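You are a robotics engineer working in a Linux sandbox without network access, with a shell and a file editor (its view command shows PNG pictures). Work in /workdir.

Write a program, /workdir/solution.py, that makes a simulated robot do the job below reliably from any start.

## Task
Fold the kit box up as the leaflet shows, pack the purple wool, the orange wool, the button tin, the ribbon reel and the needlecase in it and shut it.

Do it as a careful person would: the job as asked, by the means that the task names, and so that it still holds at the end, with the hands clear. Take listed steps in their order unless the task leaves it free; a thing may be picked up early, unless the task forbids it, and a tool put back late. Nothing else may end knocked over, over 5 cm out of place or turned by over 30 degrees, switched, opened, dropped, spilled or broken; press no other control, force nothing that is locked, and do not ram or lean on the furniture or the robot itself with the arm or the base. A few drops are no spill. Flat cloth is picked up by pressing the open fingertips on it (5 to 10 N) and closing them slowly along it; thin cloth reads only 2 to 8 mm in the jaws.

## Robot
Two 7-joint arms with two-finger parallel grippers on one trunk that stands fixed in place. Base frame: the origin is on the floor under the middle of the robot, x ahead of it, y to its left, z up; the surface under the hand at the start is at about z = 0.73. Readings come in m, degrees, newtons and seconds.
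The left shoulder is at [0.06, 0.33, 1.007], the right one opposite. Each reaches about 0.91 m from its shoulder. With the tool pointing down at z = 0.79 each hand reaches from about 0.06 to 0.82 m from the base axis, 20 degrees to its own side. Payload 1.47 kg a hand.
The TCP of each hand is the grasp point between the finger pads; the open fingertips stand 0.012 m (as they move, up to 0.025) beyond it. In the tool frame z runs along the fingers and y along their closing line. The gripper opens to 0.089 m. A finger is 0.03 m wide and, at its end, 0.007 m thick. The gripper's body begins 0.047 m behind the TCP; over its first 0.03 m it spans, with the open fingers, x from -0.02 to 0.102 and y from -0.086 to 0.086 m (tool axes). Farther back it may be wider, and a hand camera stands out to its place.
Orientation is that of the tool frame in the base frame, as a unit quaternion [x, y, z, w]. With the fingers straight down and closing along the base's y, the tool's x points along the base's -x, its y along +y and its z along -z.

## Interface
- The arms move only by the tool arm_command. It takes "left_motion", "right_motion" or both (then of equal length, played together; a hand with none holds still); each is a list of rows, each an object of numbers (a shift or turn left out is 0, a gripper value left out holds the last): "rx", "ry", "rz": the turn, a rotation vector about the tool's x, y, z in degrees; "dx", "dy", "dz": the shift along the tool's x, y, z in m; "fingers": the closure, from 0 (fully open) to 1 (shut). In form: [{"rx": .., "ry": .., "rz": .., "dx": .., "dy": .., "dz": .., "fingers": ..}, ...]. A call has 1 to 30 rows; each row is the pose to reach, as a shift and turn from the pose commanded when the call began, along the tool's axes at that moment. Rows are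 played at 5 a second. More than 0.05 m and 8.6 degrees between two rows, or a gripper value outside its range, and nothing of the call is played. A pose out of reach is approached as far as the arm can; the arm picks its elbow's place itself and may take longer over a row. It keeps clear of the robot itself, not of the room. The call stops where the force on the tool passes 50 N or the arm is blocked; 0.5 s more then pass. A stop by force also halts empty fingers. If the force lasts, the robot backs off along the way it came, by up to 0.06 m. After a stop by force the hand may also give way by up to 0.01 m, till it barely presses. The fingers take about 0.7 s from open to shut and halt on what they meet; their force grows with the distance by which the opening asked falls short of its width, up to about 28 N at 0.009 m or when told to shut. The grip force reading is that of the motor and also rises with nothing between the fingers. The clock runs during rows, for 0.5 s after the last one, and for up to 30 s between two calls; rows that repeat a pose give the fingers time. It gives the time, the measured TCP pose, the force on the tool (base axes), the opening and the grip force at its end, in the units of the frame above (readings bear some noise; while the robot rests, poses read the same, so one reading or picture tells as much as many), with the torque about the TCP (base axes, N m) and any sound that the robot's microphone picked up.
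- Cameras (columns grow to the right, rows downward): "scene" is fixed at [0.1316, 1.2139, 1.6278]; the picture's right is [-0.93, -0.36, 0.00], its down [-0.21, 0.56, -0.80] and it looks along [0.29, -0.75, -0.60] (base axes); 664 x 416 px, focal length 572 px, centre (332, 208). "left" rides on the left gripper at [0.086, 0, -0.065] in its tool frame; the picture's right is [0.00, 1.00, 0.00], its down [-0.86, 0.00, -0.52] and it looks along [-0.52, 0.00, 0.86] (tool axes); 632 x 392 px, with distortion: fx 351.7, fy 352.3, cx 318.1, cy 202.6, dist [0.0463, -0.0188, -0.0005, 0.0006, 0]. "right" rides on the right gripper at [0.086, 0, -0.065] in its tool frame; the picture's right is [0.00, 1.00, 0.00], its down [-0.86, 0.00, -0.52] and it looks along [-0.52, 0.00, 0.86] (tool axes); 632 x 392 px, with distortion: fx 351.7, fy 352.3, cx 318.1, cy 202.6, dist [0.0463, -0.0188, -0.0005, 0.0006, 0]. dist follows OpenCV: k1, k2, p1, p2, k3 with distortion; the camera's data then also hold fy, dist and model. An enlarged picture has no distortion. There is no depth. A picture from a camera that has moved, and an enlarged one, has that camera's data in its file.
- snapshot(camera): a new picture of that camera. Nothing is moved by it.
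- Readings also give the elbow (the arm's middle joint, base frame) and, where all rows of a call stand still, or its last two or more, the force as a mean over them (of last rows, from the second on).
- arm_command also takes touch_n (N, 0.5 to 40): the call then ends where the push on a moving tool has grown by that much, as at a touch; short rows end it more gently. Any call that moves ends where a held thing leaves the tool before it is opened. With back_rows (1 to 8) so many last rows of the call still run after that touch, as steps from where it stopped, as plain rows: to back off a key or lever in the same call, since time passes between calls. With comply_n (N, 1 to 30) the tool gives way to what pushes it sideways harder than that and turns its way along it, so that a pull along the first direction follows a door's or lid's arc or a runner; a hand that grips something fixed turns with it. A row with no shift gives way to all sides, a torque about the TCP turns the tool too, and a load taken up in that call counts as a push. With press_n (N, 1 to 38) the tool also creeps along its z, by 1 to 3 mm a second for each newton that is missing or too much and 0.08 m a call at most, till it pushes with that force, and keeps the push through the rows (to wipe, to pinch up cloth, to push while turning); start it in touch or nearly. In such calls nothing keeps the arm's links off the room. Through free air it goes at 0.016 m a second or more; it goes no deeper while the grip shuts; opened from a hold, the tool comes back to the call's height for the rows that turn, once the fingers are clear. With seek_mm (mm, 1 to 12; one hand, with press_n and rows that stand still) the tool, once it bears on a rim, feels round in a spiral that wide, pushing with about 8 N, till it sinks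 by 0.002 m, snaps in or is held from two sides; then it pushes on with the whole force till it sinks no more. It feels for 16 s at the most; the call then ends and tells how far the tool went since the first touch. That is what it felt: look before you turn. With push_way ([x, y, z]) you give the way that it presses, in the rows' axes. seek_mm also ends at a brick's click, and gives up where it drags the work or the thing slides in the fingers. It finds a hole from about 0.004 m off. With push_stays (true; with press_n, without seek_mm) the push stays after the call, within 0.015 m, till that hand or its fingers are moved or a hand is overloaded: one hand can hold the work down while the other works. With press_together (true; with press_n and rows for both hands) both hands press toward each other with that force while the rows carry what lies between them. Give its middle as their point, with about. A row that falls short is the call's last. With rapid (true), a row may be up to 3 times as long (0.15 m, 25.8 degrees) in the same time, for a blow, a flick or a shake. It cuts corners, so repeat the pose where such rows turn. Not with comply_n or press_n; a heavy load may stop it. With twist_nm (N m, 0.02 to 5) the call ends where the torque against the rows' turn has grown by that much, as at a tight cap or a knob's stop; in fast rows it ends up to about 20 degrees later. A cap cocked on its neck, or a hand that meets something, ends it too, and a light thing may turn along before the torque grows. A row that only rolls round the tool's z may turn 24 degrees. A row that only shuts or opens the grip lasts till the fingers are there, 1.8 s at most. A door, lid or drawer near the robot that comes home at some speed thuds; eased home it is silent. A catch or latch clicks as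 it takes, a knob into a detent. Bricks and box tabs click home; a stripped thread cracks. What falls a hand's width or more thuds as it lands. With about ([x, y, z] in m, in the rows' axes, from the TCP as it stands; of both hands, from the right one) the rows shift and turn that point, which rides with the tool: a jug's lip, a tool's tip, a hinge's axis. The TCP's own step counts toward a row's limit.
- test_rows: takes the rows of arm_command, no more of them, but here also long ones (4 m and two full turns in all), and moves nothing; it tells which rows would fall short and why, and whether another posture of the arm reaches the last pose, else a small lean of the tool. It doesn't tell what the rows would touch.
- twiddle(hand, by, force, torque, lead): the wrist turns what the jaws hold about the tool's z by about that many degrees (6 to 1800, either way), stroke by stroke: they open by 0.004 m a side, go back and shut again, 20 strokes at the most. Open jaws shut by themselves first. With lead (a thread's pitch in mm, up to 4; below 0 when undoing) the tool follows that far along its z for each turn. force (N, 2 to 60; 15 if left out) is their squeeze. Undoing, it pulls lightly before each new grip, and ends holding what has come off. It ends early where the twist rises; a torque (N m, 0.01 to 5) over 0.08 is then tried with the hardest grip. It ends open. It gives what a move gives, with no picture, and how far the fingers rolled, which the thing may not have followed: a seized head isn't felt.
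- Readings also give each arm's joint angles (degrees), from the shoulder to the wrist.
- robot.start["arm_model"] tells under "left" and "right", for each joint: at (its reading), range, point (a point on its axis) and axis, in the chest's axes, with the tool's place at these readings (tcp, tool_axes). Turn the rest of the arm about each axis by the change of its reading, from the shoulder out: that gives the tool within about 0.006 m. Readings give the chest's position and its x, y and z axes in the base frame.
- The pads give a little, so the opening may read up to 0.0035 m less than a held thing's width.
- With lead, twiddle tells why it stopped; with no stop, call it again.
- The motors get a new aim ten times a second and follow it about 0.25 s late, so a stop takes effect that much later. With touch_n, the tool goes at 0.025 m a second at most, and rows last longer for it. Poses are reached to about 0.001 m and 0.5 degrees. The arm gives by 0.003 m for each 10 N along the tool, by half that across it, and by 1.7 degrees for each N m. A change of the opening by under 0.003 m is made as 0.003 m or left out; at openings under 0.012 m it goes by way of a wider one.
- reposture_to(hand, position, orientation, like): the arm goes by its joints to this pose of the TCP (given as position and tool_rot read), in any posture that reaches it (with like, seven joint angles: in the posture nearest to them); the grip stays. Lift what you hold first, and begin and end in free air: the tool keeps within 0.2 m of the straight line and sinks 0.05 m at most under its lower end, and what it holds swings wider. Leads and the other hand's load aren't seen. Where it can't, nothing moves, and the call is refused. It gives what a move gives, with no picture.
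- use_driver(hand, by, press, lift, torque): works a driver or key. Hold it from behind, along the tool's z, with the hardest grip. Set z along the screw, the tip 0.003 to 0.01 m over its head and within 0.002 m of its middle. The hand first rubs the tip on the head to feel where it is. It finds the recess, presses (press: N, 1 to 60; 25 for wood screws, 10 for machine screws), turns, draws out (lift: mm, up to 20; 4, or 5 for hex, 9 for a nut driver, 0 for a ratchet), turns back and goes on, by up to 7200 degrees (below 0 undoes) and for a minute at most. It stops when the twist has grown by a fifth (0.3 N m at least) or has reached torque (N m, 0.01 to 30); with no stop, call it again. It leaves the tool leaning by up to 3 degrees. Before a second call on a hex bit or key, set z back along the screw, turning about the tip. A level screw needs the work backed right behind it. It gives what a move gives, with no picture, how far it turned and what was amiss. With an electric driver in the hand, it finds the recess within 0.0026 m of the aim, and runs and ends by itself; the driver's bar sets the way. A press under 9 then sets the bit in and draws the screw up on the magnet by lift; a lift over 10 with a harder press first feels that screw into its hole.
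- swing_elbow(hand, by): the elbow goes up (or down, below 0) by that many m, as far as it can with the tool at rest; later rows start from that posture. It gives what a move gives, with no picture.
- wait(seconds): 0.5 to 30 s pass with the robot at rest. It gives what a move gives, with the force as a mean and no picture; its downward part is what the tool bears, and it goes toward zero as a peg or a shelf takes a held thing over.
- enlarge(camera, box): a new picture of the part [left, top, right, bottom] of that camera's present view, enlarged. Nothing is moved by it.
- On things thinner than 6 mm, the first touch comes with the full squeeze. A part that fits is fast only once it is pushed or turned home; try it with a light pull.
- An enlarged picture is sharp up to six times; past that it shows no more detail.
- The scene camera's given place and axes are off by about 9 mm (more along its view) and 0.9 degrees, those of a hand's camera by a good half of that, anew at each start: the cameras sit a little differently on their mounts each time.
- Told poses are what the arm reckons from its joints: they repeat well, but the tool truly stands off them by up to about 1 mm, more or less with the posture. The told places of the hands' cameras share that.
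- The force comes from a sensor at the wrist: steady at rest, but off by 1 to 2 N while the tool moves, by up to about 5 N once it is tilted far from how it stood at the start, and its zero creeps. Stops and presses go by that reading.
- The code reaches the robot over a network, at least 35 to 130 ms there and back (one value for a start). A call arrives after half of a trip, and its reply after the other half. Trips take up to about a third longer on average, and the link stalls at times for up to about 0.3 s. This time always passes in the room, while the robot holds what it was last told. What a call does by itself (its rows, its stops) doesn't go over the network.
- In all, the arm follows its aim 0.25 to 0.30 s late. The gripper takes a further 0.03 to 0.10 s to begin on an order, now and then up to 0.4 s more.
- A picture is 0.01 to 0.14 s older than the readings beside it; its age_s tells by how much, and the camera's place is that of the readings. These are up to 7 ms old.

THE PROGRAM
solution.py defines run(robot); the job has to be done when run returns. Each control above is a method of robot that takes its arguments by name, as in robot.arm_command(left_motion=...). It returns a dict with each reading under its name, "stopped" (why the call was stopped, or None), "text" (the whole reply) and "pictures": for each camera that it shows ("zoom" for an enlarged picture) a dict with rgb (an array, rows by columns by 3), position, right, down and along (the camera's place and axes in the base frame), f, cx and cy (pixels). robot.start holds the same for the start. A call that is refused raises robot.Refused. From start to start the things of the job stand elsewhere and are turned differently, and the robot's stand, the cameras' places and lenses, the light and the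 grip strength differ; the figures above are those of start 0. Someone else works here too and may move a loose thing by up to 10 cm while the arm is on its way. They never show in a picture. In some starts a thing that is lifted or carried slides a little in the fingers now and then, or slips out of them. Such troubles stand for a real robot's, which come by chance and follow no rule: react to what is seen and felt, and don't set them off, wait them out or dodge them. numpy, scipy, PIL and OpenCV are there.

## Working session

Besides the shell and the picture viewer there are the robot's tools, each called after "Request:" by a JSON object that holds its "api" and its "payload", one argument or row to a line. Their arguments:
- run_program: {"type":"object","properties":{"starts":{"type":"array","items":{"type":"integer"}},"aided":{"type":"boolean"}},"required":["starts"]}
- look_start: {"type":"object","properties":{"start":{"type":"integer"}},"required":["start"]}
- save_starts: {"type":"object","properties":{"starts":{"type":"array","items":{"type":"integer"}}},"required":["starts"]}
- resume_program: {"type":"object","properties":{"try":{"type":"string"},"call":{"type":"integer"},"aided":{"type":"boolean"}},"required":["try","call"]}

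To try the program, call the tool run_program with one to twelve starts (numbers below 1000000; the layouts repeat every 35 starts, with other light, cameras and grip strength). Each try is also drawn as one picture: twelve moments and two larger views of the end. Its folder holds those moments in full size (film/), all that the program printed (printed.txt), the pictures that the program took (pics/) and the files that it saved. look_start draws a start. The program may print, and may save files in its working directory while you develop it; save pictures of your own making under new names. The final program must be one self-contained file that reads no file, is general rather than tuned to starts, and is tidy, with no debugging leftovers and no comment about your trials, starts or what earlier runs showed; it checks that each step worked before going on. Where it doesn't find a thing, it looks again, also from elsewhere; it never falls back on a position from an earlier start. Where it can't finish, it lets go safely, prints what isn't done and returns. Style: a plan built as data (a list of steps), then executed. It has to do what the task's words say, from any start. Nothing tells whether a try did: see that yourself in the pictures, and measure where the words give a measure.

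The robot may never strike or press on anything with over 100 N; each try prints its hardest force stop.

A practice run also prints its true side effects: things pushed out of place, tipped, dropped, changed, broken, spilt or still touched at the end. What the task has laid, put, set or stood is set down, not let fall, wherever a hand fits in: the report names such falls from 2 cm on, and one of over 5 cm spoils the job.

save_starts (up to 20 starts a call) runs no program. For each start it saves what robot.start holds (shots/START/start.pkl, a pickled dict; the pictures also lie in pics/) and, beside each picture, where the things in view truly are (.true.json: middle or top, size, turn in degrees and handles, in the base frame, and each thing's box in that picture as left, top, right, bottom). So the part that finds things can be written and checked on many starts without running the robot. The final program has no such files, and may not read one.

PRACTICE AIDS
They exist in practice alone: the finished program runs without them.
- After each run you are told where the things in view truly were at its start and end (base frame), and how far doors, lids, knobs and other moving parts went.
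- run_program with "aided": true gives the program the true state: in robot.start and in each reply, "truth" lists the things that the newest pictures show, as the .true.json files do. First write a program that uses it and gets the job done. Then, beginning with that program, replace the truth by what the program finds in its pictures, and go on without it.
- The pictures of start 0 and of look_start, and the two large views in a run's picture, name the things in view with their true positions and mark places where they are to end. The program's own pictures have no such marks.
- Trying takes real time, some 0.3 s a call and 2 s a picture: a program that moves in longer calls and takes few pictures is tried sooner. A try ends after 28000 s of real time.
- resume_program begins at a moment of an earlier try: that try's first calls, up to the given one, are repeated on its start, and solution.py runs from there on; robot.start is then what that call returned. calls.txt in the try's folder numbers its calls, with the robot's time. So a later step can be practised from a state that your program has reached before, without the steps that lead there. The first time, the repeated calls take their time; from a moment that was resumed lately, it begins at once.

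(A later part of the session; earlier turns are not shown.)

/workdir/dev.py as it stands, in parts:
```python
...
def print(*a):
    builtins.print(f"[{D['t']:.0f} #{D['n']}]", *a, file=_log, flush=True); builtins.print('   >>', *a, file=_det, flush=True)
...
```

```bash
cd /workdir && sed -n 440,492p solution.py; cat > seq2.py <<'E'
import glob,re
for d in sorted(glob.glob('runs/154_*')):
    L=[l.split() for l in open(d+'/calls.txt')]
    s=''.join({'arm_command':'a','snapshot':'S','reposture_to':'R'}.get(l[3],'?') for l in L)
    t=[float(l[1]) for l in L]
    print('==',d[-5:], open(d+'/printed.txt').read().count('not in the grip'))
    for m in re.finditer(r'S(a{6,})([RS])',s):
        i=m.start(1)
        if (i<75 or i>len(s)-260) and i<len(s)-25:
            print('  ',i+1,len(m.group(1)),m.group(2),' '.join(f'{t[k]-t[k-1]:.1f}' for k in range(i,m.end(1))))
E
python3 seq2.py | awk '/==/{print;next} {print}' | grep -vE '^ +[0-9]+ 12 S' | cut -c1-130
```

```text
        self.aim[hand] = self.measured(hand)._replace(opening=self.aim[hand].opening)

    def look(self, hand):
        return Shot(self.call('snapshot', camera=hand)['pictures'][hand], self.mounts[hand])

    def row(self, hand, target):
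        start = self.aim[hand]
        shift = start.rot.inv().apply(target.position - start.position) / 1000
        turn = (start.rot.inv() * target.rot).as_rotvec(degrees=True)
        closure = max(0.0, 1 - (target.opening + 0.4) / 88.9) if target.opening > 0 else 1.0
        return dict(zip(('dx', 'dy', 'dz', 'rx', 'ry', 'rz', 'fingers'), map(float, (*shift, *turn, closure))))

    def play(self, paths, **options):
        """Plays one pose a row.  Gives whether the move ended at a touch."""
        done, total = 0, min(map(len, paths.values()))
        while done < total:
            self.reply = self.call('arm_command', **options, **{
                hand + '_motion': [self.row(hand, target) for target in path[done:done + 30]]
                for hand, path in paths.items()})
            stopped = self.reply['stopped']
            self.clicks += ''.join(re.findall('heard.*', self.reply['text'])).count('click')
            played = re.search(r'row (\d+)', stopped or '')
            done = min(done + (int(played.group(1)) if played else 30), total)
            for hand, path in paths.items():
                self.aim[hand] = path[done - 1]
                if stopped or 'out of reach' in self.reply['text']:
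                    self.sync(hand)
            if 'out of reach' in self.reply['text']:
                raise Trouble('a pose is out of reach')
            if stopped and 'left the tool' in stopped:
                self.move(**{hand: [path[done - 1]] for hand, path in paths.items()})
            elif stopped and 'touch_n' in options:
                return True
            elif stopped:
                raise Trouble(stopped)
        return False

    def move(self, step=30.0, turn=8.0, dwell=0, touch=None, **routes):
        """Takes the named hands through their lists of poses together, in rows of at most step and turn."""
        paths = {hand: [self.aim[hand]] for hand in routes}
        for targets in zip(*routes.values()):
            legs = [(paths[hand], paths[hand][-1], target) for hand, target in zip(routes, targets)]
            count = max(int(np.ceil(need - 1e-6)) for _, a, b in legs for need in (
                1, np.linalg.norm(b.position - a.position) / step, turn_between(a.rot, b.rot) / turn,
                abs(b.opening - a.opening) / 30))
            for path, a, b in legs:
                path += [Pose(a.position + (b.position - a.position) * share,
                              a.rot * Rotation.from_rotvec((a.rot.inv() * b.rot).as_rotvec() * share),
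                              a.opening + (b.opening - a.opening) * share)
                         for share in np.linspace(0, 1, count + 1)[1:]]
        return self.play({hand: path[1:] + path[-1:] * dwell for hand, path in paths.items()},
                         **({'touch_n': touch} if touch else {}))

== 49017 2
   25 9 R 1.1 2.9 2.4 1.2 1.0 2.3 1.8 1.4 1.5
   40 11 R 1.0 2.9 2.0 1.2 1.3 0.9 1.4 1.6 1.2 1.1 1.0
   57 9 R 1.0 2.9 1.8 1.2 1.2 2.3 1.4 1.5 1.4
   71 9 R 1.0 2.9 1.8 1.2 2.0 2.3 1.6 1.4 1.5
   276 9 S 2.6 1.5 1.6 1.8 3.6 3.5 2.4 1.0 1.4
   310 8 S 3.5 1.4 1.4 1.0 2.0 1.8 2.5 1.0
   365 9 S 1.1 2.8 1.9 1.2 1.8 2.3 1.5 1.4 1.3
   462 9 S 1.9 3.0 1.8 2.0 1.7 2.3 1.8 1.4 1.9
== 49613 2
   25 12 R 1.2 2.8 1.9 1.2 1.2 0.8 0.8 1.5 1.6 1.2 1.0 1.0
   43 9 R 1.1 2.8 1.8 1.2 1.4 2.2 1.5 1.4 1.4
   58 9 R 1.0 2.8 1.8 1.3 2.1 2.3 1.6 1.4 1.4
   267 9 S 2.7 1.5 1.6 1.8 3.6 3.4 2.4 1.0 1.4
   306 8 S 3.1 1.6 2.0 1.0 2.0 1.8 2.4 1.0
   335 17 S 1.2 2.8 1.9 1.2 1.8 1.8 2.2 2.0 1.8 1.4 1.4 1.4 1.2 1.3 1.0 1.0 1.9
   423 9 S 1.2 2.8 2.4 1.2 1.4 2.2 1.4 1.4 1.7
== 50210 2
   71 13 S 2.9 1.5 1.6 1.8 6.7 2.8 4.0 5.8 1.5 1.7 1.8 1.0 2.5
   255 8 S 3.2 1.6 1.2 1.0 2.1 1.8 2.4 1.1
   325 8 R 1.1 2.8 1.9 1.4 1.8 1.2 1.1 1.1
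   349 9 S 1.3 2.8 1.8 1.3 1.0 2.3 1.8 1.5 1.2
   386 9 S 1.2 2.8 1.8 1.3 1.8 2.2 1.7 1.5 1.7
== 50807 0
   25 9 R 1.1 2.8 1.8 1.2 1.3 2.2 1.5 1.4 1.4
   247 9 S 2.8 1.3 1.7 1.8 3.6 3.4 2.4 1.2 1.4
   284 8 S 3.2 1.4 1.4 1.0 2.0 1.8 2.4 1.1
   321 9 R 1.3 2.8 1.8 1.4 1.7 2.3 1.6 1.4 1.4
== 51404 0
   25 9 R 1.2 2.8 1.9 1.4 2.2 2.3 1.8 1.5 1.5
   235 9 S 2.8 1.4 1.7 1.9 3.6 3.5 3.2 1.1 1.5
   271 8 S 3.2 1.5 1.4 1.1 2.2 1.9 2.4 1.2
   325 9 S 1.3 2.8 1.9 1.3 1.6 2.3 1.9 1.5 1.9
== 52000 0
   25 9 R 1.2 2.8 1.9 1.2 1.2 2.4 1.4 1.4 1.5
   40 9 R 1.3 2.8 1.9 1.2 1.3 2.2 1.9 1.4 1.5
   261 9 S 2.7 1.5 1.7 1.8 4.2 4.0 2.5 1.0 1.5
   301 8 S 3.2 1.4 1.4 1.0 2.1 1.8 2.4 1.1
   355 9 S 1.2 2.9 1.8 1.3 1.9 2.3 1.9 1.4 1.2
   432 9 S 1.2 2.9 1.8 1.4 1.7 2.3 1.4 1.5 2.1
== 52596 4
   25 8 R 1.0 2.8 1.8 1.4 1.8 1.1 1.0 1.0
   312 6 R 1.1 2.8 1.8 1.2 3.3 2.3
   381 12 R 1.3 2.8 1.8 1.3 1.6 0.7 1.0 1.4 1.6 1.2 1.0 1.0
   411 9 R 2.0 3.5 2.2 1.2 1.6 2.2 1.8 1.4 1.4
   470 9 S 1.2 2.8 1.8 1.2 1.5 2.2 1.4 1.6 1.6
== 53193 1
   25 9 R 1.2 2.9 1.8 1.3 1.2 2.3 1.5 1.4 1.4
   245 9 S 2.9 1.4 1.6 1.8 3.7 3.4 2.5 1.0 1.4
   279 8 S 3.3 1.4 1.3 1.0 2.0 1.9 2.4 1.1
   392 8 R 1.9 2.9 2.6 1.4 1.7 1.2 1.1 1.1
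== 53790 0
   25 9 R 1.2 2.8 1.9 1.3 1.5 2.3 1.5 1.5 1.5
   39 9 S 1.7 2.9 1.9 1.2 2.9 2.4 1.4 1.5 2.5
   52 9 R 1.1 2.9 1.9 1.3 2.9 2.3 1.5 1.4 1.5
   276 9 S 2.9 1.3 1.7 1.9 3.7 3.5 2.5 1.0 1.5
   300 10 S 2.8 1.9 1.4 1.5 1.3 1.1 1.7 1.8 2.5 1.1
   336 8 S 3.0 1.5 1.4 1.1 2.1 1.8 2.5 1.1
   432 9 S 1.3 3.0 2.1 1.3 2.4 2.4 1.5 1.5 1.9
== 54387 1
   25 9 R 1.1 2.8 2.5 1.2 1.7 2.2 1.4 1.3 1.4
   235 9 S 2.6 1.4 1.6 1.7 3.6 3.4 2.4 0.9 1.4
   272 8 S 3.2 1.5 1.1 1.0 2.0 1.8 2.3 1.0
   348 9 S 1.2 2.8 1.8 1.3 2.2 2.2 1.8 1.3 1.6
   378 13 S 1.2 2.9 1.9 2.0 1.7 0.7 2.5 1.4 1.5 1.2 1.0 0.9 1.6
== 54984 0
   70 13 S 2.4 1.6 1.6 1.9 6.6 2.9 4.0 5.9 1.7 1.7 1.8 1.1 1.7
   214 9 S 2.7 1.6 1.7 1.8 3.7 3.4 2.5 1.0 1.6
   250 8 S 3.3 1.5 2.1 1.0 2.1 1.9 2.4 1.1
   327 9 S 1.3 2.9 1.8 1.5 1.0 2.3 1.9 1.4 1.3
   384 9 R 1.2 2.9 1.5 1.2 1.9 2.3 1.5 1.5 1.4
== 55560 1
   25 9 R 1.1 2.8 1.8 1.2 1.4 2.3 1.8 1.4 1.4
   237 9 S 3.5 1.4 1.6 1.9 3.6 3.4 2.4 1.0 1.4
   271 8 S 3.3 1.4 2.0 1.0 2.2 1.8 2.4 1.0
   341 8 R 1.2 2.8 1.9 1.4 1.6 1.2 1.0 1.0
   385 9 S 1.2 2.8 1.8 1.2 1.6 2.3 1.4 1.4 1.8
```

```bash
cd /workdir && cat > seq3.py <<'E'
import glob,re
for d in sorted(glob.glob('runs/154_*')):
    n=open(d+'/printed.txt').read().count('not in the grip')
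    if not n: continue
    L=[l.split() for l in open(d+'/calls.txt')]
    s=''.join({'arm_command':'a','snapshot':'S','reposture_to':'R'}.get(l[3],'?') for l in L)
    t=[float(l[1]) for l in L]
    print('==',d[-5:], n)
    for m in re.finditer(r'S(a{4,})(?=[RS])',s):
        i=m.start(1); dt=[t[k]-t[k-1] for k in range(i,m.end(1))]
        if dt[0]<2.2 and 2.6<dt[1]<3.7 and len(dt)<19:
            print('  ',i+1,len(dt),' '.join(f'{x:.1f}' for x in dt))
E
python3 seq3.py; cmp solution.py final_154.py && echo unchanged
```

```text
== 49017 2
   25 9 1.1 2.9 2.4 1.2 1.0 2.3 1.8 1.4 1.5
   40 11 1.0 2.9 2.0 1.2 1.3 0.9 1.4 1.6 1.2 1.1 1.0
   57 9 1.0 2.9 1.8 1.2 1.2 2.3 1.4 1.5 1.4
   71 9 1.0 2.9 1.8 1.2 2.0 2.3 1.6 1.4 1.5
   340 12 1.2 2.8 1.8 1.2 3.3 1.1 1.6 4.1 1.6 1.4 1.5 1.2
   365 9 1.1 2.8 1.9 1.2 1.8 2.3 1.5 1.4 1.3
   375 13 1.1 2.8 1.8 1.2 3.6 0.8 1.1 1.4 1.7 1.2 1.0 1.0 1.4
   397 12 1.3 2.8 1.8 1.2 2.0 1.0 1.6 4.2 1.4 1.4 1.5 1.2
   417 12 1.1 2.8 1.9 1.2 3.6 1.2 2.0 4.0 1.4 1.5 1.5 1.3
   437 12 1.0 2.8 2.1 1.2 3.8 1.0 2.1 4.0 1.5 1.4 1.4 1.4
   462 9 1.9 3.0 1.8 2.0 1.7 2.3 1.8 1.4 1.9
   472 12 1.1 2.8 1.9 1.2 4.6 1.0 1.7 4.0 1.5 1.4 1.4 1.4
== 49613 2
   25 12 1.2 2.8 1.9 1.2 1.2 0.8 0.8 1.5 1.6 1.2 1.0 1.0
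   43 9 1.1 2.8 1.8 1.2 1.4 2.2 1.5 1.4 1.4
   58 9 1.0 2.8 1.8 1.3 2.1 2.3 1.6 1.4 1.4
   335 17 1.2 2.8 1.9 1.2 1.8 1.8 2.2 2.0 1.8 1.4 1.4 1.4 1.2 1.3 1.0 1.0 1.9
   356 12 1.1 2.8 1.8 1.2 1.8 1.0 1.6 4.1 1.4 1.4 1.4 1.2
   376 12 1.1 2.8 1.8 1.2 3.3 1.1 1.6 4.0 1.4 1.4 1.6 1.2
   396 12 1.3 2.8 2.3 1.3 3.7 1.0 2.0 4.1 1.4 1.6 1.5 1.2
   423 9 1.2 2.8 2.4 1.2 1.4 2.2 1.4 1.4 1.7
   433 12 1.0 2.8 1.9 1.1 3.8 1.0 2.2 4.1 1.4 1.4 1.4 1.4
   453 12 1.0 2.9 1.7 1.3 2.5 1.0 1.6 4.1 1.4 1.6 1.5 1.5
== 50210 2
   285 12 1.1 2.8 1.8 1.3 4.9 1.1 1.6 4.1 1.5 1.4 1.5 1.2
   305 12 1.1 2.8 2.1 1.3 4.6 1.1 1.6 4.1 1.4 1.4 1.5 1.2
   325 8 1.1 2.8 1.9 1.4 1.8 1.2 1.1 1.1
   349 9 1.3 2.8 1.8 1.3 1.0 2.3 1.8 1.5 1.2
   359 12 1.2 2.8 1.9 1.3 3.6 1.0 2.1 4.0 1.5 1.6 1.5 1.3
   386 9 1.2 2.8 1.8 1.3 1.8 2.2 1.7 1.5 1.7
   396 12 1.2 2.8 2.3 1.2 3.4 0.8 1.5 1.6 1.2 1.1 1.0 1.4
   419 12 1.0 2.9 2.3 1.3 4.0 1.0 2.0 4.2 1.4 1.4 1.5 1.4
   439 12 1.2 2.9 1.8 1.4 3.8 1.1 1.6 3.9 1.4 1.5 1.5 1.5
== 52596 4
   25 8 1.0 2.8 1.8 1.4 1.8 1.1 1.0 1.0
   312 6 1.1 2.8 1.8 1.2 3.3 2.3
   335 12 1.2 2.8 1.8 1.2 3.1 1.0 1.6 4.0 1.4 1.4 1.4 1.2
   354 12 1.2 2.8 1.8 1.2 2.0 1.0 1.6 4.0 1.4 1.4 1.4 1.2
   381 12 1.3 2.8 1.8 1.3 1.6 0.7 1.0 1.4 1.6 1.2 1.0 1.0
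   411 9 2.0 3.5 2.2 1.2 1.6 2.2 1.8 1.4 1.4
   423 12 1.1 2.8 1.7 1.2 3.6 1.0 2.0 4.0 1.4 1.5 1.6 1.3
   443 12 1.2 2.8 1.7 1.2 3.8 1.0 2.2 4.0 1.4 1.4 1.5 1.5
   470 9 1.2 2.8 1.8 1.2 1.5 2.2 1.4 1.6 1.6
   480 13 1.2 2.8 1.8 1.2 3.5 0.8 1.1 1.4 1.7 1.2 1.0 1.2 1.4
   505 12 1.2 2.8 1.8 1.2 1.7 1.0 1.6 4.1 1.4 1.3 1.6 1.4
== 53193 1
   25 9 1.2 2.9 1.8 1.3 1.2 2.3 1.5 1.4 1.4
   308 12 1.1 2.8 1.9 1.2 3.5 1.0 1.6 4.1 1.4 1.5 1.6 1.2
   327 12 1.1 2.8 1.8 1.3 1.8 1.0 1.7 4.0 1.4 1.5 1.4 1.3
   347 12 1.3 2.8 2.4 1.3 3.4 1.1 2.0 4.1 1.5 1.4 1.6 1.2
   367 12 1.2 2.8 1.8 1.3 3.8 1.0 2.1 4.1 1.4 1.6 1.4 1.6
   392 8 1.9 2.9 2.6 1.4 1.7 1.2 1.1 1.1
   411 12 1.0 2.9 1.8 1.3 3.8 1.0 1.6 4.2 1.4 1.4 1.5 1.4
== 54387 1
   25 9 1.1 2.8 2.5 1.2 1.7 2.2 1.4 1.3 1.4
   302 12 1.0 2.8 1.7 1.2 4.4 1.0 1.5 4.1 1.3 1.4 1.4 1.2
   321 12 1.1 2.8 1.8 1.1 3.0 1.0 1.5 4.1 1.3 1.6 1.5 1.1
   348 9 1.2 2.8 1.8 1.3 2.2 2.2 1.8 1.3 1.6
   358 12 1.2 2.7 2.3 1.3 3.5 1.0 2.7 4.0 1.4 1.5 1.4 2.0
   378 13 1.2 2.9 1.9 2.0 1.7 0.7 2.5 1.4 1.5 1.2 1.0 0.9 1.6
   398 12 1.0 2.8 1.9 1.2 3.6 1.0 1.9 4.1 1.4 1.4 1.3 1.4
   418 12 1.0 2.7 1.8 1.2 2.5 1.0 1.6 4.0 1.4 1.3 1.4 1.4
== 55560 1
   25 9 1.1 2.8 1.8 1.2 1.4 2.3 1.8 1.4 1.4
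   301 12 1.8 2.9 1.9 1.2 4.9 1.0 1.6 4.0 1.4 2.2 1.4 1.2
   321 12 1.0 2.9 1.8 1.2 4.2 1.0 1.6 4.0 1.4 1.4 1.4 1.2
   341 8 1.2 2.8 1.9 1.4 1.6 1.2 1.0 1.0
   358 12 1.2 2.9 1.8 1.2 3.8 1.0 2.1 4.2 1.4 1.4 1.4 1.2
   385 9 1.2 2.8 1.8 1.2 1.6 2.3 1.4 1.4 1.8
   395 12 1.1 2.8 1.8 1.2 3.6 1.0 2.0 4.1 1.4 1.4 1.4 1.4
   415 12 1.0 2.8 1.8 1.2 4.4 1.2 1.6 4.0 1.4 1.4 1.4 1.4
unchanged
```

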